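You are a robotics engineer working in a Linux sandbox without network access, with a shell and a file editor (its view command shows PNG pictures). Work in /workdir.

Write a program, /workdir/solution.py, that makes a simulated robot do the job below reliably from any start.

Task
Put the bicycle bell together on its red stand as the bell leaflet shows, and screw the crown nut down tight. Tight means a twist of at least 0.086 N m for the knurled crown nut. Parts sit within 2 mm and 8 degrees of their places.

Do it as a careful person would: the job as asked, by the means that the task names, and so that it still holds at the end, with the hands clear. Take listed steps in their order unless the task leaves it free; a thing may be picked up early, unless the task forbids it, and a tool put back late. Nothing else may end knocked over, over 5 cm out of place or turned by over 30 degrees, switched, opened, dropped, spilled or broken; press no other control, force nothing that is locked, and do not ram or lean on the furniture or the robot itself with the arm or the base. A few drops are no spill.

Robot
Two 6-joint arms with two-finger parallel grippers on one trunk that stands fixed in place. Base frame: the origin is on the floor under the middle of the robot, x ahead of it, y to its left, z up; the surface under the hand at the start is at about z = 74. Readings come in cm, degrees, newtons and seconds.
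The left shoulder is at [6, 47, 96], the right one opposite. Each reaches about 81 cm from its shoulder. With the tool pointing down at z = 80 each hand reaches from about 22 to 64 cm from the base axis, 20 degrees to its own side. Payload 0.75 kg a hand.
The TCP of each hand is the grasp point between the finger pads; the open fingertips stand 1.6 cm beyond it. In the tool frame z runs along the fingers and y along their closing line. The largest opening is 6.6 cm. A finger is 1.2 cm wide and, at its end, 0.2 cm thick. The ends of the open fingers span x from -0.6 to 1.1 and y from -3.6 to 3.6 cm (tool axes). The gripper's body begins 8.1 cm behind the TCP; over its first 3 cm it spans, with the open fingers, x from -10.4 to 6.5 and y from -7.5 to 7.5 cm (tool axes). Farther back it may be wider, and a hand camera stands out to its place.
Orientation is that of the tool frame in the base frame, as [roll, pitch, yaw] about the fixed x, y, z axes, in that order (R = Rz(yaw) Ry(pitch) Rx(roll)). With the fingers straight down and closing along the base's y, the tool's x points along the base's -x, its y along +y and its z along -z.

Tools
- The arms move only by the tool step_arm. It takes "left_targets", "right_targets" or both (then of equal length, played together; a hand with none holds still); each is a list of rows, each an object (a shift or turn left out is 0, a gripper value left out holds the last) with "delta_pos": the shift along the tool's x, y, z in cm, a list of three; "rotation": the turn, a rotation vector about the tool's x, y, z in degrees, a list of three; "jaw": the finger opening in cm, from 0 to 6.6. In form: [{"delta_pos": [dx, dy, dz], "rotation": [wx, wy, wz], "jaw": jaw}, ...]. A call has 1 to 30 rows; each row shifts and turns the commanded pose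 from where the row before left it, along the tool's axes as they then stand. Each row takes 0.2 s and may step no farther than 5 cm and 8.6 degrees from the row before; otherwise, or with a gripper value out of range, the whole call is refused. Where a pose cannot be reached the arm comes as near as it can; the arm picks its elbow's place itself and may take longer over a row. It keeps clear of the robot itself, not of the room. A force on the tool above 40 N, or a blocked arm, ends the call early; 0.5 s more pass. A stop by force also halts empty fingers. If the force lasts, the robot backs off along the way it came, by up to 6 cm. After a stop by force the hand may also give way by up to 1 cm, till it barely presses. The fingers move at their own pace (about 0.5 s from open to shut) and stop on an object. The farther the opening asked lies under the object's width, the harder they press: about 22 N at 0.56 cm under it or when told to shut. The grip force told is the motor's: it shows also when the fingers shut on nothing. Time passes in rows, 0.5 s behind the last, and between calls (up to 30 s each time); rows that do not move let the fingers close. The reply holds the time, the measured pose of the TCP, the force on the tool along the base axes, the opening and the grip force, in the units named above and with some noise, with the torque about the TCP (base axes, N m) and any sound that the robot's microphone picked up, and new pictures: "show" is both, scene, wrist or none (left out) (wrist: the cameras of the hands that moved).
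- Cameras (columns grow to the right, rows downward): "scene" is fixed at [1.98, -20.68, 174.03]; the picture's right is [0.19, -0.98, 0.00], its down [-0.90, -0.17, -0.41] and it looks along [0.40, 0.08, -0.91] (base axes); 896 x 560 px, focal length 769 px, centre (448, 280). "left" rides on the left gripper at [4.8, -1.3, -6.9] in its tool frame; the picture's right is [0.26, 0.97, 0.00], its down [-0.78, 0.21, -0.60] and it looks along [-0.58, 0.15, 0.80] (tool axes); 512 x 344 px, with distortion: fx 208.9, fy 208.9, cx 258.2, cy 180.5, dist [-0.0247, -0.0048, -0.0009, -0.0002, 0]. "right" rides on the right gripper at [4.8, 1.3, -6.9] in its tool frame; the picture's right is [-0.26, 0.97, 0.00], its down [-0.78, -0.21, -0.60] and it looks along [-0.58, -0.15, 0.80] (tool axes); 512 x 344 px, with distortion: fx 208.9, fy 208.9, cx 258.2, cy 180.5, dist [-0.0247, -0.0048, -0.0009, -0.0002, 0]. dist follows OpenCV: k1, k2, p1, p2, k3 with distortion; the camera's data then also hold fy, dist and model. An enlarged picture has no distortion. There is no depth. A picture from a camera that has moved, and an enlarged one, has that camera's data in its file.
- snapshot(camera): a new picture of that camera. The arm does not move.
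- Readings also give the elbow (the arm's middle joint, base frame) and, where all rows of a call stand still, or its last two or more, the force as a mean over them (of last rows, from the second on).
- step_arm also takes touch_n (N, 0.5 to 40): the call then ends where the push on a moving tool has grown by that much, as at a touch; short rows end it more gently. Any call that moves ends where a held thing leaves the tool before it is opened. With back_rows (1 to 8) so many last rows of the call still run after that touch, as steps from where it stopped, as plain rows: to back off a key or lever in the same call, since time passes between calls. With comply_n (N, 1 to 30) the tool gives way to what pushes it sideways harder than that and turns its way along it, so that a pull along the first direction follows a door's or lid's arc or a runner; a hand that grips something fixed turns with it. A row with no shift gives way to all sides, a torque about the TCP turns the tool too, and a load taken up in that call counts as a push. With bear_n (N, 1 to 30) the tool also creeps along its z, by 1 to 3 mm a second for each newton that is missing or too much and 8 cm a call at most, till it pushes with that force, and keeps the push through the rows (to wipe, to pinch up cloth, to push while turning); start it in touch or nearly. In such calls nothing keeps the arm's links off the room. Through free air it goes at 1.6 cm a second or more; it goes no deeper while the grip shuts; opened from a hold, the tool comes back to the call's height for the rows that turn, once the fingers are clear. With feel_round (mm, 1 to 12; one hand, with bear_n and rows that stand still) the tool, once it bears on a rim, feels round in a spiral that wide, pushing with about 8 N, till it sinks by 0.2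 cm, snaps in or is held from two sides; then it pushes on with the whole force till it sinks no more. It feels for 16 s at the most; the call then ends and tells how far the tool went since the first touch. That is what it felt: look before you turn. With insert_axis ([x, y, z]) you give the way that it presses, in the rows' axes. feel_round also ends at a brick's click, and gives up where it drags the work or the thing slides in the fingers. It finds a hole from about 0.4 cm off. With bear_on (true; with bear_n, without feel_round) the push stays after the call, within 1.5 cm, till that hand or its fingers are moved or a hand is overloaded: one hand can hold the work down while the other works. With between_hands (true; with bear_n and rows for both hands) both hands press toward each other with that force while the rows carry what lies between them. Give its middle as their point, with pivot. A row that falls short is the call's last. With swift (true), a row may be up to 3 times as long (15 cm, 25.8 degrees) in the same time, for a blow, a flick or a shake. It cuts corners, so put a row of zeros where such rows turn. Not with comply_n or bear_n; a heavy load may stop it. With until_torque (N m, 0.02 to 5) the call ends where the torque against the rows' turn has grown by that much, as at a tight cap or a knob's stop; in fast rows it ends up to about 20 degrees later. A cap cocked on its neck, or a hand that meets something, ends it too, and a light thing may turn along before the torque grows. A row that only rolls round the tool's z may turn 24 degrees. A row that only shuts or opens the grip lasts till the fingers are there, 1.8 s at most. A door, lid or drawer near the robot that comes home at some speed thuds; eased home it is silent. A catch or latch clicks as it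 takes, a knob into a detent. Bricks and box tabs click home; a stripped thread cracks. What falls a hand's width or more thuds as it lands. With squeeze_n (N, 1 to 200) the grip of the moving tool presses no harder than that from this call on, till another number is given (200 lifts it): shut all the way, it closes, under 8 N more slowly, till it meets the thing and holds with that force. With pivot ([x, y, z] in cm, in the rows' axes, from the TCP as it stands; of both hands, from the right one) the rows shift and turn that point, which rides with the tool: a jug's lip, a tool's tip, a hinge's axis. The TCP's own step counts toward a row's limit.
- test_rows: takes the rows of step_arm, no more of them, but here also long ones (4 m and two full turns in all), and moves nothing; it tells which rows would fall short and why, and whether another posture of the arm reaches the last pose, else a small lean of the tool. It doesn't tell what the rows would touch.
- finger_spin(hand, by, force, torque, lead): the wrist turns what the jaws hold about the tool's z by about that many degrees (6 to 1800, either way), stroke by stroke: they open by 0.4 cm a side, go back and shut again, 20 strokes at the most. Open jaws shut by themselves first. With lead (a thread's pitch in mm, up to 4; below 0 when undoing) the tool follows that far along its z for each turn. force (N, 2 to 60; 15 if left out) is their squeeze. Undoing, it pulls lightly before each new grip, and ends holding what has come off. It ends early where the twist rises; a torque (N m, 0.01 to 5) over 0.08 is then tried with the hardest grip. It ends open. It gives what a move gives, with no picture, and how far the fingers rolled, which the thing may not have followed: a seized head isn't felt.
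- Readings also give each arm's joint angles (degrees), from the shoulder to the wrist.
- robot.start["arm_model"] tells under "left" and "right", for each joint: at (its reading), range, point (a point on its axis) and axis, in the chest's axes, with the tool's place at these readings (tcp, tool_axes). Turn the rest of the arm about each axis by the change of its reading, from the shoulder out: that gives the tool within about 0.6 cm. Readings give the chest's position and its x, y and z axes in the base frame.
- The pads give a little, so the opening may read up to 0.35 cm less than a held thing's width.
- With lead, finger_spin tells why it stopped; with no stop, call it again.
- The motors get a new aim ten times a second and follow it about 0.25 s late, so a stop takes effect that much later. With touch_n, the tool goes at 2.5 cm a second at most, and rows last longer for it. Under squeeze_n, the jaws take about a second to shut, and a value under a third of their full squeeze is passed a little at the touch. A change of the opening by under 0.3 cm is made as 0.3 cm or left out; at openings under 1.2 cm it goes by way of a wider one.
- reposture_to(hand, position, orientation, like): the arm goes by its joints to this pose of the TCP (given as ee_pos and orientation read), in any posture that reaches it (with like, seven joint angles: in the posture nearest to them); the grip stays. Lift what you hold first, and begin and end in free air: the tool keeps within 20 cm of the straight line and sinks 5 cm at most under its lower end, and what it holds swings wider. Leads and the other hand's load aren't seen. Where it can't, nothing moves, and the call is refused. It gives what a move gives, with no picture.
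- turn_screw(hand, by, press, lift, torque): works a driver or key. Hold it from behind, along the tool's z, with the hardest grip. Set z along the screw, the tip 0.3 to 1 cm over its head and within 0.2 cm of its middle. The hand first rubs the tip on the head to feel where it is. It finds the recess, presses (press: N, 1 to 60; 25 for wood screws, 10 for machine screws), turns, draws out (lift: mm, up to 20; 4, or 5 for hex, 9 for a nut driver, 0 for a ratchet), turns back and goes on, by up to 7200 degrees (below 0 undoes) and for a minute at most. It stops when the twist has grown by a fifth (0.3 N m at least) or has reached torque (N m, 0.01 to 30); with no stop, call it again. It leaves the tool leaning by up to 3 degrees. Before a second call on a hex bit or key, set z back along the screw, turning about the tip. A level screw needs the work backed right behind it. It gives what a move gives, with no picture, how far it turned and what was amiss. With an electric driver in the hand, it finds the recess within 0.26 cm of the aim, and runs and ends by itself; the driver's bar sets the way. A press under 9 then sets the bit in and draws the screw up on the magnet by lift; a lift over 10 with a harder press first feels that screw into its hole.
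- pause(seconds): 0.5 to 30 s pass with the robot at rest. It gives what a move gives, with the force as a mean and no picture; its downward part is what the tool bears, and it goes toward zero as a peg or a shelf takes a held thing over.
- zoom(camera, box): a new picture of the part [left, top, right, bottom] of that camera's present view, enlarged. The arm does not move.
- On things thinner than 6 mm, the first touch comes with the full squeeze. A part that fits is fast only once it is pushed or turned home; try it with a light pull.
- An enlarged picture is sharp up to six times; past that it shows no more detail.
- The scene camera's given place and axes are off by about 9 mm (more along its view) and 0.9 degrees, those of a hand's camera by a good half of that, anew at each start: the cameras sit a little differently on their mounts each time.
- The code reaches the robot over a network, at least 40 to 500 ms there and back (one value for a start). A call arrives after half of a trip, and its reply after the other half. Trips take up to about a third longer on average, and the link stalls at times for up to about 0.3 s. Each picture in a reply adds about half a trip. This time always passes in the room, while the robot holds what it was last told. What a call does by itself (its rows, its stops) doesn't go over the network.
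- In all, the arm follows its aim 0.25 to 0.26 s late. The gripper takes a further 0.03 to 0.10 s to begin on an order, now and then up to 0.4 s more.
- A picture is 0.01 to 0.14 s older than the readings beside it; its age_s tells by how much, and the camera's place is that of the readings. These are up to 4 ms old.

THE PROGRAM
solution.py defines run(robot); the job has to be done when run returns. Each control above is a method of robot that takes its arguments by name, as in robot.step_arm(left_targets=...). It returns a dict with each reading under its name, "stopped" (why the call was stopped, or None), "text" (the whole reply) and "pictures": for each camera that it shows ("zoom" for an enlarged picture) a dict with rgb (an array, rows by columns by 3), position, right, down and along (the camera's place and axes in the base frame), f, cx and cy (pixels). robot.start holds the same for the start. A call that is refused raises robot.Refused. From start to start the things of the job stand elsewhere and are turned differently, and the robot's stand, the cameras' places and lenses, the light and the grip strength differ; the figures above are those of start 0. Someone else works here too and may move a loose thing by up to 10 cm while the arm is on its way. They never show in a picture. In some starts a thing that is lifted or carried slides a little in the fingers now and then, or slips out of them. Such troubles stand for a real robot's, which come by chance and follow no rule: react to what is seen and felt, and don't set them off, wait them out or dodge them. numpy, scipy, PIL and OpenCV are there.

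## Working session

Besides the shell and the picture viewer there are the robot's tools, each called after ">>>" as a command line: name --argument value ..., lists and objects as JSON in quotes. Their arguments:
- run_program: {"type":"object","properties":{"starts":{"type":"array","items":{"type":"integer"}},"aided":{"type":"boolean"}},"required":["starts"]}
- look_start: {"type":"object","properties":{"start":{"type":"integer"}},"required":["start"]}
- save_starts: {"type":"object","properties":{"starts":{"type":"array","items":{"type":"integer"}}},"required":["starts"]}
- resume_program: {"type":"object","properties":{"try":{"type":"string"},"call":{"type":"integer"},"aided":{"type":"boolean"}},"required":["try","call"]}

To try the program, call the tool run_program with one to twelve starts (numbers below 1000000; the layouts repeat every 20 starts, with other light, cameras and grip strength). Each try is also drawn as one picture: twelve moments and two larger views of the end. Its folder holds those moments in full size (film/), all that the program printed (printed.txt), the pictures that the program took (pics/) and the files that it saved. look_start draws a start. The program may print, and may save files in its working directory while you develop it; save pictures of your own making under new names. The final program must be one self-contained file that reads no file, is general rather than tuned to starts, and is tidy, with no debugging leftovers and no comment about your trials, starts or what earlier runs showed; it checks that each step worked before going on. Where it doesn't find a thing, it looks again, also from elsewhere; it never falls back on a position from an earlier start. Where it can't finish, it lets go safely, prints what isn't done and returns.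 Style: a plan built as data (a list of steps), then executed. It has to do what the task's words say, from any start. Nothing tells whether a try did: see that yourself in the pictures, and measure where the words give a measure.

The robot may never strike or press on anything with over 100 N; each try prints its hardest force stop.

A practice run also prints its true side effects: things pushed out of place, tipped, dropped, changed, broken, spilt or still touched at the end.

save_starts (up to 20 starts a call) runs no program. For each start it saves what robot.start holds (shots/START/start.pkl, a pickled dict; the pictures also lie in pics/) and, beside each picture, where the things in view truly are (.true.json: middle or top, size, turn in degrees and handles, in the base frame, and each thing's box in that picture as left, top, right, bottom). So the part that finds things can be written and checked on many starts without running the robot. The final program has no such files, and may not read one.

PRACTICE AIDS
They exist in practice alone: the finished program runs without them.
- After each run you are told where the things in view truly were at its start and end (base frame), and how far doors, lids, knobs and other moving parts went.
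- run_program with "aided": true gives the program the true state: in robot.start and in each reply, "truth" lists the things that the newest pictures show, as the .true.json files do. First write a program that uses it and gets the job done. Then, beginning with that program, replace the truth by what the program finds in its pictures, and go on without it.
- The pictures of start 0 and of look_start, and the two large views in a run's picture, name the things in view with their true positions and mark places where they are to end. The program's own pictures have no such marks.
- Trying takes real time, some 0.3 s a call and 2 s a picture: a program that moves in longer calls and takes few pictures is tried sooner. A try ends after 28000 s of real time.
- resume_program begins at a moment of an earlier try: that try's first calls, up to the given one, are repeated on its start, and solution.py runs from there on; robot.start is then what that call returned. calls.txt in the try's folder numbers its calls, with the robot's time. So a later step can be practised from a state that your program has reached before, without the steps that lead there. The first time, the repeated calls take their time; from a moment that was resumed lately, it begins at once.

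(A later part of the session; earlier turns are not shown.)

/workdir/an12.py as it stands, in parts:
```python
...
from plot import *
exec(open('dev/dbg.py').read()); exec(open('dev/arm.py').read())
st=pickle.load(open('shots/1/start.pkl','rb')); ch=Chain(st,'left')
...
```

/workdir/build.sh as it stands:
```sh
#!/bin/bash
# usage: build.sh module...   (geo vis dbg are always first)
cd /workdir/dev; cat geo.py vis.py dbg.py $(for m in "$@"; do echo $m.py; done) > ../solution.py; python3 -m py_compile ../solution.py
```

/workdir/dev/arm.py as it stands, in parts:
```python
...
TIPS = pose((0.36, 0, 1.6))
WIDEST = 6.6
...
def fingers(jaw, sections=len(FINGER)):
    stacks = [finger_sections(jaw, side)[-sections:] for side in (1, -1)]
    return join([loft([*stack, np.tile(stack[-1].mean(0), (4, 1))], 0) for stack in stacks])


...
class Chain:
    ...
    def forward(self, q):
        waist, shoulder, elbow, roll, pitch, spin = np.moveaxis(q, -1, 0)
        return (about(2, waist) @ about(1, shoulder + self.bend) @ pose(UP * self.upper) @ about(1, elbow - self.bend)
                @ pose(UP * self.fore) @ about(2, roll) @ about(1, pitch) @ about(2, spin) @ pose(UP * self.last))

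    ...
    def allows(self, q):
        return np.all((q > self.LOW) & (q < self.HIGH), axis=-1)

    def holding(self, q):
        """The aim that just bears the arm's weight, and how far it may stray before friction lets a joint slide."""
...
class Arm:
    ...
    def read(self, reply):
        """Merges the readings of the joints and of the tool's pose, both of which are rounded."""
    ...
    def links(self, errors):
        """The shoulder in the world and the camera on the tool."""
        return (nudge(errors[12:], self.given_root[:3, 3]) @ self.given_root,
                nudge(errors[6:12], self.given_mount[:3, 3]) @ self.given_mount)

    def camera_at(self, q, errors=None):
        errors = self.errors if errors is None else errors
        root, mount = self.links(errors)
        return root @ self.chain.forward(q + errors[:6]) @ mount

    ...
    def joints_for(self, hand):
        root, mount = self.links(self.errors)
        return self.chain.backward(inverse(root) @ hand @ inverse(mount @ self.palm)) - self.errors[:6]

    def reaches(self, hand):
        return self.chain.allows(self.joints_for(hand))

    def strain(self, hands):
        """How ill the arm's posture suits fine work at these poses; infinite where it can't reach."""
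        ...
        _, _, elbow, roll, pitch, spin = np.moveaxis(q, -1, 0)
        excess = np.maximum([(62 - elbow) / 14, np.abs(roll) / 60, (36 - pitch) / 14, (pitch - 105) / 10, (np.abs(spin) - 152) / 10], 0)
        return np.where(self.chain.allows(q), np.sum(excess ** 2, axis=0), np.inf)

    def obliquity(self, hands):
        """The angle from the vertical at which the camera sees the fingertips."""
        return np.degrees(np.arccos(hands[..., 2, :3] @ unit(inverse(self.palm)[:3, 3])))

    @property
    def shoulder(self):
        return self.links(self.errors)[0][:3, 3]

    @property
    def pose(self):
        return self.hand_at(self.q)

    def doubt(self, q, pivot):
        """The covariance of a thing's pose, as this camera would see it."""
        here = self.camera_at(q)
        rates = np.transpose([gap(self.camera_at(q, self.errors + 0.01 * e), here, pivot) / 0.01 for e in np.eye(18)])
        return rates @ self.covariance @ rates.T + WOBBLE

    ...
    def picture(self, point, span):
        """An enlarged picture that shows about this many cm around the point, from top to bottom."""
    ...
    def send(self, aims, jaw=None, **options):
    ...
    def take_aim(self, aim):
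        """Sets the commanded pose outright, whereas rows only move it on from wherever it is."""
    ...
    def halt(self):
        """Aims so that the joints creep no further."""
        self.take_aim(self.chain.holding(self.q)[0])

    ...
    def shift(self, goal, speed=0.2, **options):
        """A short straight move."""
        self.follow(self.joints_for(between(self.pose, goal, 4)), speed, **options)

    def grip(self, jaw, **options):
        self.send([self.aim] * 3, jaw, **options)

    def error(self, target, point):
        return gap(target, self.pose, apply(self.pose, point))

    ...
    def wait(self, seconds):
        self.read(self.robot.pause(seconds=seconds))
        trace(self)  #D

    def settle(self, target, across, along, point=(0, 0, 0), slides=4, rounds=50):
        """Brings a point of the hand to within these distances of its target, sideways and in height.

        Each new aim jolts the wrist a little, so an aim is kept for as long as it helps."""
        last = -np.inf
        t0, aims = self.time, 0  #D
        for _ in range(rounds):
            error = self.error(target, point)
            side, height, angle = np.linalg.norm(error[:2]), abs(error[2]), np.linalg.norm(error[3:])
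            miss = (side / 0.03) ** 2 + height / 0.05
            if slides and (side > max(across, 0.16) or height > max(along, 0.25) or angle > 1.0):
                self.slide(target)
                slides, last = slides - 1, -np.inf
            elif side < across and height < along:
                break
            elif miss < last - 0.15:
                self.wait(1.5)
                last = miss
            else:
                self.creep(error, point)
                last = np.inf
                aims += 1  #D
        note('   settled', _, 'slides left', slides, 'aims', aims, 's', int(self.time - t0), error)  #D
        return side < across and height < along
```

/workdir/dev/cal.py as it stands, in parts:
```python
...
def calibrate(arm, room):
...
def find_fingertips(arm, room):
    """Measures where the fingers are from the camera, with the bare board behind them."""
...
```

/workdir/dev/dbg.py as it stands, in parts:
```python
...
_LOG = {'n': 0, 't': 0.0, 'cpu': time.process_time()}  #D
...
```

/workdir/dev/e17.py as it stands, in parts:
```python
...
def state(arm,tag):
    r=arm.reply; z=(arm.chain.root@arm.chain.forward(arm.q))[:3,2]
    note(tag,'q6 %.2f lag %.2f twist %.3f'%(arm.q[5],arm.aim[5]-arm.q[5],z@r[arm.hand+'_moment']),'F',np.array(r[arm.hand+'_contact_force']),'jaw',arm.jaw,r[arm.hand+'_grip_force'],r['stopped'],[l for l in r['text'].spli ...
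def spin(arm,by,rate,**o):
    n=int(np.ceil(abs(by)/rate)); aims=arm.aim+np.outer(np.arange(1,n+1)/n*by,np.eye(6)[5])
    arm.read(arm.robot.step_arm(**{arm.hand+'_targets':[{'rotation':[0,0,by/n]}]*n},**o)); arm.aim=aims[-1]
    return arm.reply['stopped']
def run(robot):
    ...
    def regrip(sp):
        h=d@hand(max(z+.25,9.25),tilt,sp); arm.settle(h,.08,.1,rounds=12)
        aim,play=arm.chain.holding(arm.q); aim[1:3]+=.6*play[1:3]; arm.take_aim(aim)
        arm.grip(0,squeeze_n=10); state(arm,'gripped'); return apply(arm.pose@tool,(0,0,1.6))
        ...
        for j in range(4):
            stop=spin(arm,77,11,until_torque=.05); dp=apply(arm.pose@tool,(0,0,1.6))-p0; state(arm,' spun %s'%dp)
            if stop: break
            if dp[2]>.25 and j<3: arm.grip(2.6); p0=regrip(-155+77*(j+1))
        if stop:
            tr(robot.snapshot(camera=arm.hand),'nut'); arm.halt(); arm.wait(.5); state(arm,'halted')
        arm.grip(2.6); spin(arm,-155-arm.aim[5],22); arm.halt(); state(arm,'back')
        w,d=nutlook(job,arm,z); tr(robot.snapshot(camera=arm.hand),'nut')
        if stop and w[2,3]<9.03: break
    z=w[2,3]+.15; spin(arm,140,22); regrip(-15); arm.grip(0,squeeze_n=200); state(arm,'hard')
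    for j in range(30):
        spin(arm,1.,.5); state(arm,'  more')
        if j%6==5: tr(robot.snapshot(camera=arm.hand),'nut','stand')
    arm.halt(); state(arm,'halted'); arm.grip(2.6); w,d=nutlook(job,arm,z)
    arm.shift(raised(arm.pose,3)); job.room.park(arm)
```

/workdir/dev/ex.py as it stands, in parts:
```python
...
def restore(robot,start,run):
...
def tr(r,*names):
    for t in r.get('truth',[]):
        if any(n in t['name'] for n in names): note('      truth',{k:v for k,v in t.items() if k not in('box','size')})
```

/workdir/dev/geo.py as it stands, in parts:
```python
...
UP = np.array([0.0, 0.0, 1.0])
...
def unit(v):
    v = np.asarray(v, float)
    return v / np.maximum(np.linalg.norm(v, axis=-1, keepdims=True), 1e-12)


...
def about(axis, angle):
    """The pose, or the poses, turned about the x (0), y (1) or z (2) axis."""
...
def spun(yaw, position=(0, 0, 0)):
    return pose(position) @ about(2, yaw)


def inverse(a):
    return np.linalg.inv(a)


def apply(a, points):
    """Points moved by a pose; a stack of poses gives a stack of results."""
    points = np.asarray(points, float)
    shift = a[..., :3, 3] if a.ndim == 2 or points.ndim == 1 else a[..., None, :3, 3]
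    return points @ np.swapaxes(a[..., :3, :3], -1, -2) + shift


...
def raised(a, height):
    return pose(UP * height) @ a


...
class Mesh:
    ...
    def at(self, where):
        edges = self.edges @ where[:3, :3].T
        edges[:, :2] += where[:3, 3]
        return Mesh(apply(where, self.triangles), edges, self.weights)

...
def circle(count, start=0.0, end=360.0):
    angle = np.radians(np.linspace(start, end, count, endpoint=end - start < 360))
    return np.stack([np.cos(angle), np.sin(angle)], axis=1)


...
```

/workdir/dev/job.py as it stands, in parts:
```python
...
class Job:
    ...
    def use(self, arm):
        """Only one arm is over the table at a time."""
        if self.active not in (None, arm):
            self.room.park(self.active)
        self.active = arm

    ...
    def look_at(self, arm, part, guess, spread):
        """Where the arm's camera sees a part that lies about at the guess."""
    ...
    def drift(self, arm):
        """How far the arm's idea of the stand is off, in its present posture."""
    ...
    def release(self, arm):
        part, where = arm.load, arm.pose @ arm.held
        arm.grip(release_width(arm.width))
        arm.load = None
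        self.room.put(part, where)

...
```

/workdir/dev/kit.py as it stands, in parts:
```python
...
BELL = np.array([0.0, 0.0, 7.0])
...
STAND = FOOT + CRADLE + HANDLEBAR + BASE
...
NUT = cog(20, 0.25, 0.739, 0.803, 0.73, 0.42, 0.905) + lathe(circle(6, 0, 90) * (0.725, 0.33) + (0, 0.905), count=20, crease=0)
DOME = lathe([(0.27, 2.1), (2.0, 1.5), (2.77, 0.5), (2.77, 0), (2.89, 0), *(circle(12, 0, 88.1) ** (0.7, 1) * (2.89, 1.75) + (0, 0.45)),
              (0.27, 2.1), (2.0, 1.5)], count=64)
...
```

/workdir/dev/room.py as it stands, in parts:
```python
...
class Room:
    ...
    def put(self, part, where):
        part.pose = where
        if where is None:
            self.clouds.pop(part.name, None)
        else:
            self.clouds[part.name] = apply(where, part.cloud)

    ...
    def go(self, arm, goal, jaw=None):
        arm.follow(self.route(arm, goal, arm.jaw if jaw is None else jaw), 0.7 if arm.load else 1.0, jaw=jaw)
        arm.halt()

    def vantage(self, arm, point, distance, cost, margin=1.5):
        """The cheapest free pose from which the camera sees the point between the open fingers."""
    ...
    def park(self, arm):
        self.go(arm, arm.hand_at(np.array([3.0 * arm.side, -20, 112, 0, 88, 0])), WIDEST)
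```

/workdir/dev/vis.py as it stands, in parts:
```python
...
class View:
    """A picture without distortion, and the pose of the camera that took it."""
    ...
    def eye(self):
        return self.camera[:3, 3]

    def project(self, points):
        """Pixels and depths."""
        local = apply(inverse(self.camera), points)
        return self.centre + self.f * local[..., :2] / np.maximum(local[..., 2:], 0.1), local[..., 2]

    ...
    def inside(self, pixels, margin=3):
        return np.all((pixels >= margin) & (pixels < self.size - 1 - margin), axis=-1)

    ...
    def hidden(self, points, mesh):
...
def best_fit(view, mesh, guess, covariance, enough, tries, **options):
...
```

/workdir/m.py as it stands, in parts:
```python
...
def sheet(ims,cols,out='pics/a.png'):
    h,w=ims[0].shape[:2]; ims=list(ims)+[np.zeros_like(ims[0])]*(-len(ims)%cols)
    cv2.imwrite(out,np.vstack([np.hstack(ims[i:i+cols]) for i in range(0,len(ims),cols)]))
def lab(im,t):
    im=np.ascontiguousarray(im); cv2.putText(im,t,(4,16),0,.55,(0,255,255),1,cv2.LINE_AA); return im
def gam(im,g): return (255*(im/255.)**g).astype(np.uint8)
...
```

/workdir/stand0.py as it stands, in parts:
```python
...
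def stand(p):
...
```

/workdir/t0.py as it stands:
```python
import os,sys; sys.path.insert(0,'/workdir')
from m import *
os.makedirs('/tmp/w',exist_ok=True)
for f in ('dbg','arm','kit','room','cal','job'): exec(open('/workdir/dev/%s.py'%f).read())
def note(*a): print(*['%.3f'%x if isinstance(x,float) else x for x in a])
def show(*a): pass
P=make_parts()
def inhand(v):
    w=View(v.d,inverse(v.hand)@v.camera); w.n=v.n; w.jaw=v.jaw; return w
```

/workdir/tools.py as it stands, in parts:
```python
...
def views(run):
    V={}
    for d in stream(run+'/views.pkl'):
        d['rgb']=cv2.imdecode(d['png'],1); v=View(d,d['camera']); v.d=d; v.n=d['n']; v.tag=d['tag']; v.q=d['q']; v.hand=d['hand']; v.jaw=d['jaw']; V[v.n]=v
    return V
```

```bash
cd /workdir
python3 - <<'E'
s=open('dev/e17.py').read()
s=s.replace("z=w[2,3]+.15; spin(arm,140,22); regrip(-15)","z=w[2,3]+.15; spin(arm,90,22); regrip(-65)")
s=s.replace("""    for j in range(30):
        spin(arm,1.,.5); state(arm,'  more')
        if j%6==5: tr(robot.snapshot(camera=arm.hand),'nut','stand')
""","""    for j in range(30):
        spin(arm,5.,2.5); tw=[]
        for i in range(2):
            r=arm.reply; tw.append((arm.chain.root@arm.chain.forward(arm.q))[:3,2]@r[arm.hand+'_moment']); arm.wait(.6)
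        state(arm,'  more %s'%np.array(tw))
        if j%3==2: tr(robot.snapshot(camera=arm.hand),'nut','stand')
        if 'crack' in arm.reply['text']: break
""")
s=s.replace("if stop and w[2,3]<9.03","if stop and w[2,3]<9.07")
open('dev/e17.py','w').write(s)
E
./build.sh arm kit room cal job ex e17
```

```text
(no output)
```

>>> resume_program --try "019_start1" --call 556 --aided true

```text
start 1: the program ran to its end; ended at 1283 s after 254 calls; force stops 0; side effects: none; picture: runs/026_start1/film.png
truly, at the start (base frame, cm): thumb lever middle [33.0, -8.2, 75.6], turned 31.0 degrees; return spring middle [33.9, 8.1, 75.2], turned -58.0 degrees; white gear middle [35.5, 12.5, 75.9], turned -90.0 degrees; brass pinion middle [35.5, 20.0, 76.0], turned -90.0 degrees; green rotor middle [43.5, 13.5, 76.2], turned -90.0 degrees; striker ring middle [43.8, 21.0, 75.9], turned -90.0 degrees; striker ring middle [50.6, 21.0, 75.9], turned -90.0 degrees; chrome dome middle [44.9, -13.0, 76.0], turned 166.0 degrees; knurled crown nut middle [34.7, -16.4, 75.5], turned -27.0 degrees; bell stand middle [44.0, 1.0, 79.7], turned -90.0 degrees; bell board middle [43.0, 1.0, 75.1], turned -90.0 degrees; bell leaflet middle [70.0, -26.5, 87.3], turned -90.0 degrees; folded orange t-shirt middle [72.5, 29.2, 77.1], turned -89.0 degrees
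truly, at the end (base frame, cm): thumb lever middle [42.5, 1.0, 81.8], turned -92.0 degrees; return spring middle [44.6, -1.4, 80.5], turned -127.0 degrees; chrome dome middle [45.0, 2.2, 82.7], turned -9.0 degrees; knurled crown nut middle [45.0, 2.3, 84.4], turned 130.0 degrees; cage nut middle [54.0, -51.5, 76.1], turned -90.0 degrees; cage nut middle [54.0, -58.0, 76.1], turned -90.0 degrees; worn pulley middle [55.0, -65.5, 76.1], turned -90.0 degrees; dust shield middle [60.5, -51.5, 75.9], turned -90.0 degrees; dust shield middle [60.5, -58.0, 75.9], turned -90.0 degrees
```

```bash
cd /workdir && cut -c1-150 runs/026_start1/log.txt | grep -v "look nut\|settled\|back q6" | sed 's/None \[\]//; s/knurled crown //; s/foot_top_z//; s/ F \[[^]]*\]//; s/truth {.name.: //; s/.centre.: //; s/.tilt.*//' | awk '{$1="";$2=""; print}'
```

```text
 
  drift 0.503 123.000 [-0.001 0.005 -0.015 0.003 -0.053 -0.038]
  NUT [ 0.024 -0.06 9.406] -0.184 0.107 0.564
  gripped q6 -157.71 lag 0.01 twist -0.026 jaw 1.550 8.300
  spun [-0.025 0.257 0.06 ] q6 -81.09 lag 0.39 twist -0.061 jaw 1.630 11.200
  spun [0.168 0.121 0.059] q6 -3.97 lag 0.28 twist -0.012 jaw 1.540 8.600
  spun [-0.048 0.105 -0.02 ] q6 72.99 lag 0.31 twist -0.036 jaw 1.620 10.500
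  spun [ 0.135 0.096 -0.039] q6 149.94 lag 0.37 twist 0.002 jaw 1.570 10.000
  drift 0.551 102.000 [-0.024 -0.013 0.007 0.006 0.061 -0.052]
  NUT [-0.002 -0.026 9.354] -2.092 0.255 0.564
  'nut', [44.0, 1.0, 84.8], 'yaw': -146.0,
  gripped q6 -158.00 lag 0.03 twist -0.015 jaw 1.570 8.400
  spun [-0.031 0.271 0.018] q6 -81.48 lag 0.52 twist -0.030 jaw 1.620 10.500
  spun [0.168 0.116 0.024] q6 -4.01 lag 0.04 twist 0.000 jaw 1.500 9.300
  spun [ 0.066 0.082 -0.084] q6 72.32 lag 0.72 twist -0.066 jaw 1.600 12.200
  spun [ 0.136 0.132 -0.084] q6 149.73 lag 0.30 twist 0.021 jaw 1.550 10.200
  drift 0.525 79.000 [-0.039 -0.023 -0.001 -0.003 0.03 0.041]
  NUT [-0.004 -0.047 9.279] 2.844 0.236 0.579
  'nut', [43.9, 0.9, 84.8], 'yaw': -87.0,
  gripped q6 -157.80 lag 0.10 twist 0.002 jaw 1.570 7.900
  spun [0.027 0.302 0.095] q6 -81.09 lag 0.38 twist -0.082 jaw 1.620 10.800
  spun [0.269 0.179 0.069] q6 -4.00 lag 0.29 twist -0.045 jaw 1.500 9.500
  spun [0.214 0.079 0.058] q6 72.59 lag 0.70 twist -0.090 jaw 1.620 12.600
  spun [0.225 0.052 0.014] q6 149.91 lag 0.38 twist -0.047 jaw 1.570 8.100
  drift 0.540 94.000 [-0.053 -0.077 -0.017 -0.049 0.091 -0.027]
  NUT [-0.013 -0.046 9.21 ] 9.181 0.253 0.597
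  'nut', [43.9, 0.9, 84.7], 'yaw': -27.0,
  gripped q6 -157.97 lag 0.06 twist 0.021 jaw 1.570 9.000
  spun [-0.053 0.139 0.024] q6 -81.30 lag 0.39 twist -0.016 jaw 1.630 11.400
  spun [0.066 0.044 0.11 ] q6 -4.38 lag 0.47 twist -0.045 jaw 1.520 8.000
  spun [0.022 0.021 0.002] q6 72.61 lag 0.49 twist -0.061 jaw 1.620 10.300
  spun [ 0.062 -0.023 -0.07 ] q6 149.74 lag 0.35 twist -0.027 jaw 1.570 8.000
  drift 0.491 56.000 [-0.049 -0.064 -0.007 -0.027 0.052 0.048]
  NUT [-0.018 -0.069 9.149] -2.835 0.178 0.543
  'nut', [43.9, 0.9, 84.6], 'yaw': 33.0,
  gripped q6 -157.90 lag 0.04 twist 0.007 jaw 1.550 8.900
  spun [-0.032 0.141 0.048] q6 -81.78 lag 0.92 twist -0.052 jaw 1.620 9.900
  spun [0.115 0.052 0.071] q6 -4.18 lag 0.32 twist -0.060 jaw 1.520 7.700
  spun [ 0.08 0.014 -0.042] q6 72.92 lag 0.22 twist -0.072 jaw 1.620 10.000
  spun [ 0.089 -0.037 -0.011] q6 149.61 lag 0.53 twist -0.041 jaw 1.550 8.800
  drift 0.381 63.000 [-0.055 -0.051 -0.002 -0.018 0.05 0.053]
  NUT [-0.016 -0.079 9.077] 3.612 0.183 0.551
  'nut', [43.9, 0.9, 84.6], 'yaw': 94.0,
  gripped q6 -158.29 lag 0.09 twist 0.003 jaw 1.570 8.800
  spun [0.017 0.309 0.058] q6 -81.95 lag 0.75 twist -0.038 jaw 1.630 10.400
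  spun [ 0.242 0.12 -0.07 ] q6 -4.52 lag 0.32 twist -0.015 jaw 1.500 8.700
  spun [ 0.145 0.125 -0.065] q6 72.11 lag 0.69 twist -0.031 jaw 1.600 11.400
  spun [ 0.242 0.152 -0.046] q6 149.42 lag 0.38 twist -0.011 jaw 1.550 10.600
  drift 0.398 58.000 [-0.056 -0.067 -0.005 -0.031 0.051 0.039]
  NUT [-0.024 -0.095 9.004] 9.397 0.131 0.495
  'nut', [43.9, 0.9, 84.5], 'yaw': 153.0,
  gripped q6 -158.07 lag 0.01 twist 0.008 jaw 1.570 8.600
  spun [-0.091 0.044 0.031] q6 -81.78 lag 0.73 twist -0.062 jaw 1.620 10.700
  spun [0.003 0.014 0.023] q6 -4.40 lag 0.35 twist 0.003 jaw 1.500 9.300
  spun [-0.011 -0.006 -0.038] q6 72.40 lag 0.54 twist -0.074 jaw 1.620 12.600
  spun [-0.031 -0.006 -0.179] q6 149.35 lag 0.60 twist -0.041 jaw 1.570 10.200
  drift 0.343 61.000 [-0.073 -0.052 0.009 -0.012 0.087 0.073]
  NUT [-0.025 -0.107 8.961] -0.085 0.156 0.540
  'nut', [43.9, 0.8, 84.4], 'yaw': -144.0,
  gripped q6 -158.31 lag 0.04 twist -0.004 jaw 1.570 8.200
  spun [ 0.087 -0.001 0.08 ] q6 -81.80 lag 0.53 twist -0.079 jaw 1.620 10.400
  spun [-0.085 -0.573 -0.018] q6 -26.40 lag 22.13 twist 0.064 jaw 1.340 8.600 stopped in row 6 (right hand): the torque grew b
  'nut', [43.9, 0.9, 84.4], 'yaw': 141.0,
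  halted q6 -26.48 lag 0.09 twist 0.009 jaw 1.340 8.600
  drift 0.420 60.000 [-0.062 -0.063 -0.003 -0.028 0.073 0.052]
  NUT [-0.031 -0.094 8.917] -1.841 0.155 0.508
  'nut', [43.9, 0.9, 84.4], 'yaw': 142.0,
  gripped q6 -67.99 lag 0.02 twist -0.036 jaw 1.620 8.400
  hard q6 -68.12 lag 0.14 twist -0.050 jaw 1.550 32.800
  more [-0.093 -0.051] q6 -63.38 lag 0.41 twist -0.038 jaw 1.540 33.300
  more [-0.129 -0.059] q6 -58.29 lag 0.32 twist -0.031 jaw 1.540 33.300
  more [-0.096 -0.046] q6 -52.98 lag 0.01 twist -0.035 jaw 1.520 32.700
  'nut', [43.9, 0.8, 84.4], 'yaw': 139.0,
  'bell stand', [43.9, 0.8, 79.7], 'yaw': -90.0,
  more [-0.087 -0.045] q6 -48.10 lag 0.13 twist 0.011 jaw 1.490 31.700
  more [-0.127 -0.06 ] q6 -43.30 lag 0.33 twist -0.078 jaw 1.490 31.100
  more [-0.161 -0.052] q6 -38.20 lag 0.23 twist -0.044 jaw 1.470 31.500
  'nut', [43.9, 0.8, 84.4], 'yaw': 136.0,
  'bell stand', [43.9, 0.8, 79.7], 'yaw': -90.0,
  more [-0.239 -0.089] q6 -33.30 lag 0.33 twist -0.083 jaw 1.470 30.600
  more [-0.17 -0.082] q6 -28.40 lag 0.43 twist -0.046 jaw 1.470 31.300
  more [-0.065 -0.002] q6 -23.19 lag 0.22 twist 0.000 jaw 1.460 29.300
  'nut', [43.9, 0.9, 84.4], 'yaw': 132.0,
  'bell stand', [43.9, 0.9, 79.7], 'yaw': -90.0,
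  more [-0.11 -0.072] q6 -17.98 lag 0.01 twist -0.024 jaw 1.420 28.900
  more [-0.165 -0.081] q6 -13.20 lag 0.23 twist -0.068 jaw 1.410 28.900
  more [-0.2 -0.11] q6 -8.38 lag 0.41 twist -0.144 jaw 1.410 29.100
  'nut', [43.9, 0.9, 84.4], 'yaw': 130.0,
  'bell stand', [43.9, 0.9, 79.7], 'yaw': -90.0,
  more [-0.007 0.051] q6 -3.01 lag 0.04 twist 0.055 jaw 1.340 26.400
  more [-0.074 -0.068] q6 1.74 lag 0.29 twist -0.047 jaw 1.300 25.500
  more [-0.146 -0.09 ] q6 6.32 lag 0.70 twist -0.058 jaw 1.260 24.700
  'nut', [44.0, 0.9, 84.4], 'yaw': 130.0,
  'bell stand', [44.0, 0.9, 79.7], 'yaw': -91.0,
  more [-0.02 0.02] q6 11.82 lag 0.20 twist 0.039 jaw 0.000 25.500
  more [-0.046 -0.047] q6 16.62 lag 0.40 twist -0.065 jaw 0.000 25.300
  more [ 0.003 -0.027] q6 21.51 lag 0.52 twist -0.018 jaw 0.000 25.200
  'nut', [44.3, 1.3, 84.4], 'yaw': 130.0,
  'bell stand', [44.3, 1.3, 79.7], 'yaw': -91.0,
  more [-0.011 -0.031] q6 26.92 lag 0.11 twist 0.021 jaw 0.000 25.200
  more [-0.035 -0.043] q6 31.71 lag 0.32 twist -0.024 jaw 0.000 25.300
  more [-0.001 -0.058] q6 36.83 lag 0.20 twist -0.032 jaw 0.000 25.200
  'nut', [44.3, 1.3, 84.4], 'yaw': 130.0,
  'bell stand', [44.3, 1.3, 79.7], 'yaw': -91.0,
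  more [-0.049 -0.027] q6 41.64 lag 0.39 twist -0.018 jaw 0.000 25.300
  more [-0.018 -0.012] q6 46.63 lag 0.40 twist -0.054 jaw 0.000 25.100
  more [-0.031 -0.05 ] q6 51.52 lag 0.51 twist 0.014 jaw 0.000 26.200
  'nut', [44.3, 1.3, 84.4], 'yaw': 130.0,
  'bell stand', [44.3, 1.3, 79.7], 'yaw': -91.0,
  more [-0.005 -0.048] q6 56.61 lag 0.41 twist -0.012 jaw 0.000 25.100
  more [-0.047 -0.038] q6 61.63 lag 0.40 twist -0.063 jaw 0.000 25.500
  more [0.005 0.027] q6 66.84 lag 0.19 twist -0.003 jaw 0.000 25.900
  'nut', [44.3, 1.3, 84.4], 'yaw': 130.0,
  'bell stand', [44.3, 1.3, 79.7], 'yaw': -91.0,
  more [-0.001 -0.035] q6 71.69 lag 0.34 twist -0.028 jaw 0.000 24.900
  more [-0.012 -0.061] q6 76.61 lag 0.41 twist -0.039 jaw 0.000 25.100
  more [ 0.026 -0.033] q6 81.70 lag 0.33 twist -0.024 jaw 0.000 25.600
  'nut', [44.3, 1.3, 84.4], 'yaw': 130.0,
  'bell stand', [44.3, 1.3, 79.7], 'yaw': -91.0,
  halted q6 81.70 lag -0.01 twist -0.001 jaw 0.000 24.800
  drift 0.036 162.000 [-0.003 -0.011 0.002 0.001 0.004 -0.022]
  NUT [-0.019 -0.019 8.933] 8.538 0.024 0.101
```

```bash
cd /workdir && export OMP_NUM_THREADS=1 OPENBLAS_NUM_THREADS=1 && python3 - <<'E'
from t0 import *
ims=[]
for run in ('025','026'):
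    V=views('runs/%s_start1'%run); print(run,len(V))
    for n in sorted(V)[::2]:
        v=V[n]; f=fingers(v.jaw).at(v.hand)
        m=best_fit(v,DOME,pose((0,-.05,6.75)),np.diag([.1,.1,.1,1,1,.01])**2,.6,3,cover=f+NUT.at(pose((0,0,9.1))))
        s=best_fit(v,STAND,pose(),np.diag([.1,.1,.03,.2,.2,.5])**2,.6,3,cover=f+DOME.at(m.pose),pivot=BELL)
        print(n,'%.2f'%m.score,m.pose[:3,3],m.pose[:3,2],'%.2f'%s.score,apply(s.pose,BELL))
    for n in (1,13,14): ims.append(lab(gam(V[n].rgb[:,:,::-1],.7),'%s %d'%(run,n)))
sheet(ims,3)
E
```

```text
025 18
1 0.63 [-0.13  -0.06   6.719] [0.002 0.002 1.   ] 0.49 [-0.07  -0.048  7.002]
3 0.62 [-0.128 -0.02   6.645] [-0.001 -0.004  1.   ] 0.43 [-0.005 -0.012  7.   ]
5 0.57 [-0.171  0.019  6.681] [-0.002  0.     1.   ] 0.44 [-0.073 -0.047  7.007]
7 0.49 [0.074 0.158 6.746] [ 0.004 -0.     1.   ] 0.42 [-0.085 -0.123  7.01 ]
9 0.58 [0.092 0.159 6.8  ] [0.004 0.003 1.   ] 0.42 [-0.063 -0.077  6.994]
11 0.50 [-0.035  0.172  6.774] [ 0.006 -0.001  1.   ] 0.43 [-0.097 -0.115  6.987]
13 0.57 [-0.1    0.071  6.676] [ 0.002 -0.     1.   ] 0.40 [-0.074 -0.139  6.997]
15 0.62 [-0.117  0.068  6.665] [-0.001 -0.     1.   ] 0.42 [-0.1   -0.149  6.993]
17 0.55 [-0.015  0.083  6.691] [-0.008 -0.007  1.   ] 0.48 [-0.082 -0.175  7.004]
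026 20
1 0.64 [-0.083 -0.047  6.718] [0.003 0.002 1.   ] 0.45 [-0.009 -0.026  6.997]
3 0.63 [-0.142 -0.027  6.664] [-0.001 -0.005  1.   ] 0.41 [-0.064 -0.014  7.013]
5 0.62 [-0.162 -0.057  6.657] [ 0.    -0.005  1.   ] 0.41 [-0.036 -0.047  7.002]
7 0.61 [-0.177 -0.102  6.651] [-0.001 -0.005  1.   ] 0.41 [-0.089 -0.089  7.005]
9 0.57 [-0.113 -0.015  6.664] [-0.002  0.002  1.   ] 0.42 [-0.069 -0.1    7.001]
11 0.61 [-0.178 -0.14   6.657] [-0.001 -0.003  1.   ] 0.42 [-0.084 -0.103  6.997]
13 0.59 [-0.17 -0.1   6.68] [-0.001 -0.004  1.   ] 0.42 [-0.081 -0.118  6.998]
15 0.70 [-0.17  -0.162  6.695] [-0.001 -0.004  1.   ] 0.43 [-0.106 -0.119  7.   ]
17 0.59 [-0.167 -0.137  6.679] [-0.002 -0.002  1.   ] 0.44 [-0.125 -0.116  7.004]
19 0.05 [ 0.131 -0.009  6.757] [ 0.001 -0.     1.   ] 0.10 [0.317 0.124 7.013]
```

View /workdir/pics/a.png

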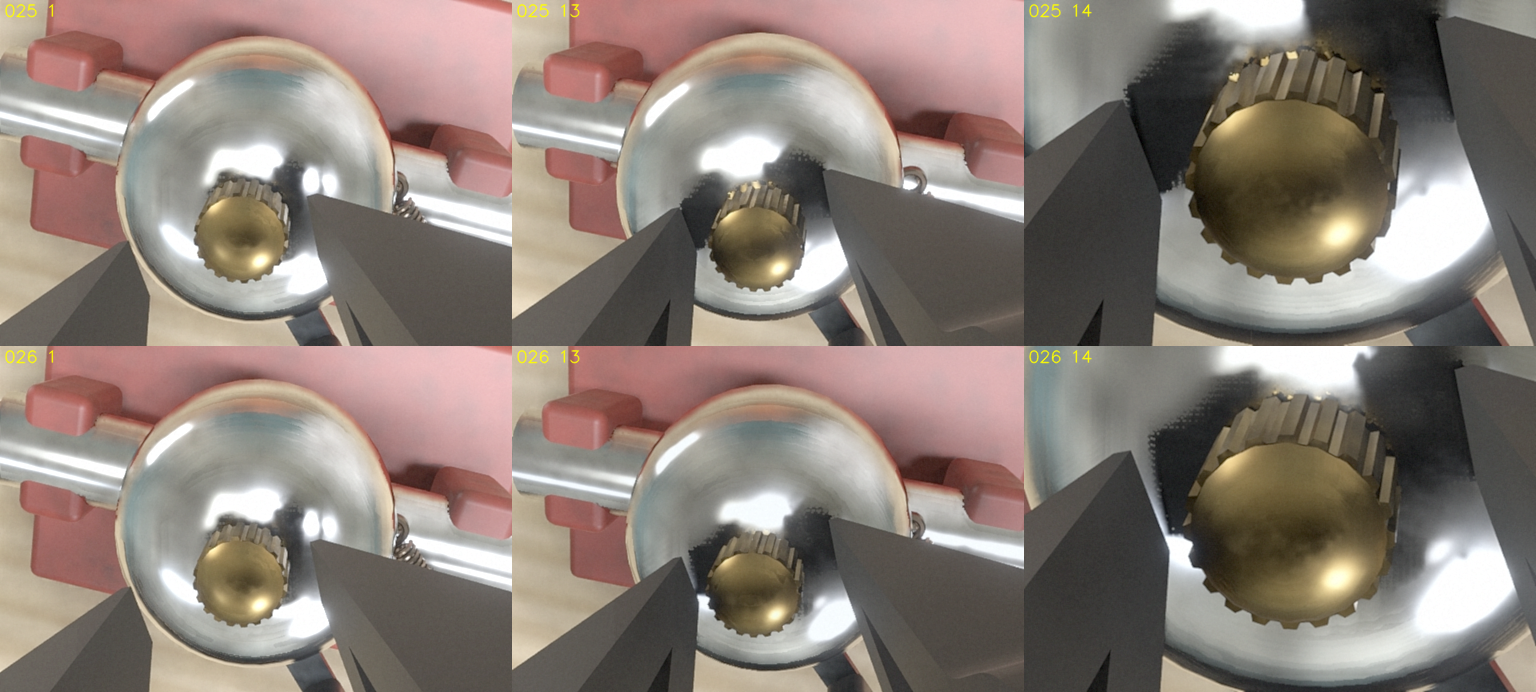

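```bash
cd /workdir
python3 - <<'E'
s=open('dev/arm.py').read()
s=s.replace('''    def error(self, target, point):''','''    def spin(self, angle, pace, **options):
        """Turns the last joint alone, by so many degrees a row, and tells whether nothing stopped it."""
        try:
            self.send(np.linspace(self.aim, self.aim + angle * np.eye(6)[5], int(abs(angle) / pace) + 2)[1:], **options)
        except Setback:
            return False
        return True

    def error(self, target, point):''')
s=s.replace('''    def doubt(self, q, pivot):''','''    @property
    def twist(self):
        """The torque that works against a clockwise turn of the tool."""
        return -self.chain.forward(self.q)[:3, 2] @ self.reply[f'{self.hand}_moment']

    def doubt(self, q, pivot):''')
s=s.replace('''    def reaches(self, hand):
        return self.chain.allows(self.joints_for(hand))

''','''    def wrench(self, point, spin):
        """The hand with the last joint's axis through a point, leaning from the vertical no more than it must."""
        x, y, _ = point - self.shoulder
        hands = (spun(np.degrees(np.arctan2(y, x)), point) @ about(1, 180 - np.arange(25)) @ about(2, spin)
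                 @ pose(-UP * TIPS[2, 3]) @ self.links(self.errors)[1] @ self.palm)
        return hands[np.argmax(self.joints_for(hands)[:, 2] > 40)]

''')
open('dev/arm.py','w').write(s)
E
cat > dev/e18.py <<'E'
def see(job,arm,z):
    nut,dome=job.parts['nut'],job.parts['dome']; d=job.drift(arm)
    m=job.look_at(arm,nut,d@pose((0,0,z)),(.03,.03,.12,.3,.3,5)); w=inverse(d)@m.pose
    m2=job.look_at(arm,dome,d@pose((0,0,6.7)),(.12,.12,.03,.5,.5,.01))
    note('NUT',w[:3,3],m.score,'DOME',(inverse(d)@m2.pose)[:3,3],m2.score); tr(arm.robot.snapshot(camera=arm.hand),'nut','dome')
    return m.pose[:3,3],w[2,3]
def run(robot):
    job=restore(robot,1,'019_start1'); arm=job.active; nut=arm.load
    job.release(arm); arm.shift(raised(arm.pose,2)); job.room.put(nut,pose((0,0,9.4))); job.fitted.append(nut)
    z=9.4; p=np.array([0,0,z]); resisted=False
    job.room.go(arm,raised(arm.wrench(p+.42*UP,-155),2),2.6); arm.shift(raised(arm.wrench(p+.42*UP,-155),.3))
    for k in range(16):
        arm.spin((-10 if resisted else -155)-arm.q[5]-arm.errors[5],22); arm.halt()
        p,z=see(job,arm,z); p=p+.42*UP
        h=arm.wrench(p,-10)@pose((-.3,0,0)) if resisted else arm.wrench(p,-155)
        arm.settle(h,.07,.08,rounds=12); c=apply(inverse(arm.pose),p)
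        aim,play=arm.chain.holding(arm.q); aim[1:3]+=.35*play[1:3]; arm.take_aim(aim)
        arm.grip(0,squeeze_n=200 if resisted else 8)
        if resisted:
            tw=[]
            for j in range(6): arm.spin(4,2); tw.append(arm.twist); note('   hard',arm.twist,arm.jaw,apply(arm.pose,c)-p)
            arm.halt(); resisted=np.mean(tw[2:])>.06
            if np.sort(tw)[-2]>.15: arm.grip(2.6); break
        else:
            for j in range(6):
                resisted=not arm.spin(52,11 if z>9.05 else 6,until_torque=.05); dp=apply(arm.pose,c)-p; note('   spun',arm.twist,arm.jaw,dp,resisted)
                if resisted or abs(dp[2])>.2: break
        arm.grip(2.6)
    see(job,arm,z)
    arm.shift(raised(arm.pose,3)); job.room.park(arm)
E
./build.sh arm kit room cal job ex e18
```

```text
(no output)
```

>>> resume_program --try "019_start1" --call 556 --aided true

```text
start 1: the program crashed; ended at 1271 s after 248 calls; force stops 1, the hardest at 40 N; side effects: none; picture: runs/027_start1/film.png
truly, at the start (base frame, cm): thumb lever middle [33.0, -8.2, 75.6], turned 31.0 degrees; return spring middle [33.9, 8.1, 75.2], turned -58.0 degrees; white gear middle [35.5, 12.5, 75.9], turned -90.0 degrees; brass pinion middle [35.5, 20.0, 76.0], turned -90.0 degrees; green rotor middle [43.5, 13.5, 76.2], turned -90.0 degrees; striker ring middle [43.8, 21.0, 75.9], turned -90.0 degrees; striker ring middle [50.6, 21.0, 75.9], turned -90.0 degrees; chrome dome middle [44.9, -13.0, 76.0], turned 166.0 degrees; knurled crown nut middle [34.7, -16.4, 75.5], turned -27.0 degrees; bell stand middle [44.0, 1.0, 79.7], turned -90.0 degrees; bell board middle [43.0, 1.0, 75.1], turned -90.0 degrees; bell leaflet middle [70.0, -26.5, 87.3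], turned -90.0 degrees; folded orange t-shirt middle [72.5, 29.2, 77.1], turned -89.0 degrees
truly, at the end (base frame, cm): thumb lever middle [42.6, 0.4, 81.8], turned -84.0 degrees; return spring middle [44.6, -1.9, 80.5], turned -127.0 degrees; chrome dome middle [45.0, 1.8, 82.7], turned 91.0 degrees; knurled crown nut middle [45.0, 1.9, 84.4], turned 172.0 degrees; bell stand middle [45.0, 1.9, 79.7], turned -88.0 degrees; bell board middle [43.2, 1.1, 75.1], turned -90.0 degrees; orange t-shirt middle [73.7, 6.5, 76.6], its own corners (two of the hem, then the upper outer ends) [[71.4, 12.0, 74.6], [76.1, 9.5, 74.2], [70.3, 5.6, 74.1], [88.3, 6.7, 74.7]], the middle of its top edge [77.5, 2.6, 74.2], 20% lying open; bell leaflet middle [70.0, -26.5, 87.3], turned -90.0 degrees; folded orange t-shirt middle [72.5, 29.2, 77.1], turned -89.0 degrees; folded orange t-shirt middle [73.0, 29.8, 75.0], turned -91.0 degrees
Traceback (most recent call last):
  File "solution.py", line 1267, in run
    arm.grip(0,squeeze_n=200 if resisted else 8)
    ~~~~~~~~^^^^^^^^^^^^^^^^^^^^^^^^^^^^^^^^^^^^
  File "solution.py", line 700, in grip
    self.send([self.aim] * 3, jaw, **options)
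    ~~~~~~~~~^^^^^^^^^^^^^^^^^^^^^^^^^^^^^^^^
  File "solution.py", line 656, in send
    raise Setback(reason)
<run_path>.Setback: stopped in row 3 (right hand): the held thing left the tool; the commanded pose is now the measured one
```

```bash
cd /workdir && cut -c1-150 runs/027_start1/log.txt | grep -v "look \|back q6" | sed 's/None \[\]//; s/knurled crown //; s/foot_top_z//; s/truth {.name.: //; s/.centre.: //; s/.tilt.*//; s/slides left//' | awk '{$1="";$2=""; print}' | awk '/spun/{printf "%s", " |" $4 $5 " " $6 " " $7 $8; next} {print "\n" $0}' | grep -v '^$' | tail -75
```

```text
  drift 0.512 114.000 [-0.024 -0. 0.019 0.022 0.067 -0.055]
  NUT [ 0.009 -0.027 9.357] 0.646 DOME [-0.106 -0.016 6.672] 0.559
  'chrome dome', [44.0, 1.0, 82.7], 'yaw': 91.0,
  'nut', [44.0, 1.0, 84.8], 'yaw': -128.0,
  settled 5 3 aims 3 s 7 [-0.03 -0.036 -0.012 -0.088 0.255 -0.22 ]
 |[-0.0480.041 -0.029] False |[-0.0180.088 -0.02 ]False |[0.008 0.065 -0.023]False |[0.015 0.044 -0.073]False |[-0.0130.084 0.051] False |[0.062 0.094 -0.048]False
  drift 0.525 100.000 [-0.002 0.006 0.003 0.024 0.038 -0.054]
  NUT [ 0.001 -0.024 9.278] 0.610 DOME [-0.105 -0.014 6.671] 0.588
  'chrome dome', [44.0, 1.0, 82.7], 'yaw': 91.0,
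  'nut', [44.0, 1.0, 84.8], 'yaw': -60.0,
  settled 0 4 aims 0 s 0 [-0.01 -0.041 -0.005 -0.203 0.084 0.846]
 |[-0.0360.01 -0.11 ]False |[-0.0460.039 0.015] False |[-0.0350.055 -0.008] False |[0.005 0.056 -0.053]False |[0.023 0.037 -0.048]False |[0.041 0.01 -0.124]False
  drift 0.577 83.000 [-0.004 -0.02 0.006 -0.016 0.025 -0.009]
  NUT [-0.021 -0.06 9.247] 0.592 DOME [-0.14 -0.056 6.681] 0.609
  'chrome dome', [44.0, 1.0, 82.7], 'yaw': 91.0,
  'nut', [44.0, 1.0, 84.7], 'yaw': 0.0,
  settled 2 4 aims 1 s 4 [0.034 0.013 0.059 0.058 0.016 0.26 ]
 |[-0.0440.106 -0.048] False |[0.0050.109 0.033] False |[-0.0050.042 0.041] False |[-0.0670.07 0.06 ]False |[-0.0530.134 0.078] False |[0.0340.128 0.073] False
  drift 0.507 67.000 [-0.012 -0.027 0.017 -0.041 0.033 -0.009]
  NUT [-0.001 -0.026 9.144] 0.570 DOME [-0.11 -0.016 6.671] 0.577
  'chrome dome', [43.9, 1.0, 82.7], 'yaw': 91.0,
  'nut', [44.0, 1.0, 84.6], 'yaw': 62.0,
  settled 0 4 aims 0 s 0 [ 0.04 0.051 -0.014 0.052 -0.143 0.585]
 |[-0.120.133 -0.097] False |[-0.0180.123 0.069] False |[0.008 -0.019 0.081]False |[-0.0450.001 0.074] False |[-0.0670.073 -0.011] False |[-0.0430.05 0.038] False
  drift 0.531 72.000 [-0.02 -0.002 0.005 -0.001 0.024 0.012]
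  NUT [-0.005 -0.053 9.074] 0.603 DOME [-0.038 -0.032 6.709] 0.495
  'chrome dome', [43.9, 1.0, 82.7], 'yaw': 91.0,
  'nut', [44.0, 1.0, 84.6], 'yaw': 121.0,
  settled 6 2 aims 2 s 9 [-0.026 0.041 0.053 0.095 0.092 -0.24 ]
 |[-0.1040.123 -0.026] False |[0.0170.13 0.072] False |[0.0540.008 0.008] False |[-0.044-0.047 -0.009] False |[-0.0690.02 -0.024] False |[-0.0730.008 0.112] False
  drift 0.558 97.000 [-0.029 -0.045 -0.004 -0.024 0.058 -0.055]
  NUT [-0.013 -0.019 8.992] 0.603 DOME [-0.123 -0.001 6.667] 0.551
  'chrome dome', [43.9, 0.9, 82.7], 'yaw': 91.0,
  'nut', [44.0, 0.9, 84.5], 'yaw': -177.0,
  settled 2 3 aims 1 s 3 [-0.006 0.024 0.066 -0.072 0.061 0.023]
 |[-0.0450.052 0.018] False |[0.030.075 0.008] False |[0.017 -0.012 0.134]False |[-0.011-0.006 0.089] False |[-0.0210.013 0.004] False |[-0.0010.029 -0.154] False
  drift 0.515 104.000 [-0.045 -0.05 0.029 -0.015 0.084 -0.042]
  NUT [-0.015 -0.03 8.949] 0.548 DOME [-0.135 0.002 6.687] 0.572
  'chrome dome', [43.9, 0.9, 82.7], 'yaw': 90.0,
  'nut', [44.0, 0.9, 84.4], 'yaw': -118.0,
  settled 3 3 aims 1 s 5 [-0.007 0.004 -0.001 -0.017 -0.004 0.021]
 |[-0.0730.073 -0.07 ]False |[0.025 0.028 -0.056]False |[-0.07-0.111 -0.129] False |[-0.3940.033 -0.183] False |[-0.8860.697 -0.099] True
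  drift 0.114 106.000 [ 0.031 0.007 0.02 -0.027 -0.01 0.039]
  NUT [ 0.064 -0.059 8.923] 0.082 DOME [-0.036 0.201 6.705] 0.052
  'chrome dome', [44.6, 1.5, 82.7], 'yaw': 92.0,
  'nut', [44.6, 1.5, 84.4], 'yaw': 162.0,
  settled 6 2 aims 2 s 10 [-0.008 -0.008 0.033 -0.022 0.128 0.113]
  hard -0.010 0.000 [-0.09 -0.195 -0.128]
  hard -0.028 0.000 [-0.118 -0.161 0.174]
  hard -0.018 0.000 [-0.137 -0.124 0.042]
  hard 0.004 0.000 [-0.167 -0.088 0.181]
  hard 0.072 0.000 [-0.175 -0.058 0.033]
  hard 0.011 0.000 [-0.223 -0.053 0.134]
  drift 0.100 145.000 [ 0.029 -0.002 -0.014 0.002 -0.031 0.032]
  NUT [0.055 0.026 8.651] 0.160 DOME [0.208 0.146 6.696] 0.098
  'chrome dome', [44.8, 1.7, 82.7], 'yaw': 92.0,
  'nut', [44.9, 1.8, 84.4], 'yaw': 173.0,
  settled 11 2 aims 4 s 21 [-0.052 -0.002 -0.229 -0.151 0.235 0. ]
 |[-0.90.436 -0.266] True
  drift 0.124 116.000 [ 0.073 0.008 0.051 -0.051 -0.114 0.073]
  NUT [-0.014 0.021 8.68 ] 0.037 DOME [-0.016 0.186 6.705] 0.074
  'chrome dome', [44.8, 1.7, 82.7], 'yaw': 92.0,
  'nut', [44.9, 1.8, 84.4], 'yaw': -105.0,
  settled 11 0 aims 4 s 19 [ 1.494 -0.851 -0.112 -0.222 -1.146 -0.988]
  hard 0.025 0.000 [-0.159 -0.164 -0.36 ]
  hard -0.018 0.000 [-0.28 -0.339 -0.388]
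  hard -0.008 0.000 [-0.331 -0.341 -0.128]
  hard 0.037 0.000 [-0.405 -0.412 -0.143]
  hard 0.040 0.000 [-0.512 -0.474 -0.151]
  hard 0.000 0.000 [-0.597 -0.492 -0.275]
  drift 0.139 150.000 [ 0.11 0.035 -0.009 0.056 -0.039 0.008]
  NUT [-0.025 -0.016 8.811] 0.073 DOME [0.13 0.026 6.699] 0.077
  'chrome dome', [44.9, 1.8, 82.7], 'yaw': 92.0,
  'nut', [44.9, 1.8, 84.4], 'yaw': 169.0,
  settled 9 2 aims 3 s 16 [-0.008 0.045 -0.062 0.157 0.141 0.144]
```

```bash
cd /workdir
cat > dev/e19.py <<'E'
def sees(arm, spot, reach):
    view = View(arm.lens, arm.camera_at(arm.q))
    points = spot + reach * np.c_[circle(8), np.zeros(8)]
    points = points[(np.abs(points[:, :2]) > (4.6, 6.6)).any(1) | (spot[2] > 1)]
    sight = view.eye - spot
    return (unit(sight)[2] > 0.8 and np.linalg.norm(sight) < 36 and view.inside(view.project(points)[0], 25).all()
            and not view.hidden(points, fingers(arm.jaw).at(arm.pose) + STAND).any())
def overlook(job, spot, distance):
    outward = unit(spot * (1, 1, 0)) * np.exp(-np.linalg.norm(spot[:2]) / 10)
    ways = []
    for arm in job.arms:
        cost = lambda sight, q: -6 * sight[..., 2] - 3 * sight @ outward + np.maximum(50 - q[..., 2], 0) / 40 + np.abs(q[..., 3:] - arm.q[3:]).max(-1) / 300
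        hand = job.room.vantage(arm, spot, distance, cost)
        if hand is not None:
            ways.append((cost(unit((hand @ inverse(arm.palm))[:3, 3] - spot), arm.joints_for(hand)) + 0.5 * (arm is not job.active), arm, hand))
    _, arm, hand = min(ways, key=lambda way: way[0])
    job.use(arm); job.room.go(arm, hand, WIDEST); note('overlook', arm.hand, spot, arm.q, unit(arm.camera_at(arm.q)[:3, 3] - spot))
    return arm
def run(robot):
    job=Job(robot)
    for a in job.arms: a.halt(); job.room.park(a)
    T={t['name']:t for t in robot.start['truth']+robot.snapshot(camera='scene')['truth']}
    for a in job.arms:
        _LOG['tag']='cal'; job.use(a); calibrate(a,job.room); note(a.errors); find_fingertips(a,job.room)
    spots=np.array([(x,y,0.) for x in range(-18,15,8) for y in range(-34,23,8)]); hint=np.array([-4,-18,0])
    while len(spots):
        free=np.array([sees(job.active,s,6) for s in spots]); k=np.argmin(np.linalg.norm(spots-hint,axis=1)-15*free)
        if not free[k]: overlook(job,spots[k],27)
        _LOG['tag']='cell %d %d'%tuple(spots[k][:2]); job.active.picture(spots[k],17.5); spots=np.delete(spots,k,0)
        if not free[k]: T={**{t['name']:t for t in robot.snapshot(camera=job.active.hand)['truth']},**T}
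    S=np.array(T['bell stand']['centre'])*(1,1,0)+(0,0,74.9); pickle.dump((T,S),open('truth.pkl','wb'))
    for k,n in NAMES.items():
        if k in T:
            p=np.array(T[k]['centre'])-S; arm=overlook(job,p,17); _LOG['tag']='close '+n; arm.picture(p,2.1*job.parts[n].radius+1.5)
            T[k+' late']=[t for t in robot.snapshot(camera=arm.hand)['truth'] if t['name']==k]
    pickle.dump((T,S),open('truth.pkl','wb'))
NAMES={'thumb lever':'lever','return spring':'spring','chrome dome':'dome','knurled crown nut':'nut'}
E
./build.sh arm kit room cal job e19
```

```text
(no output)
```

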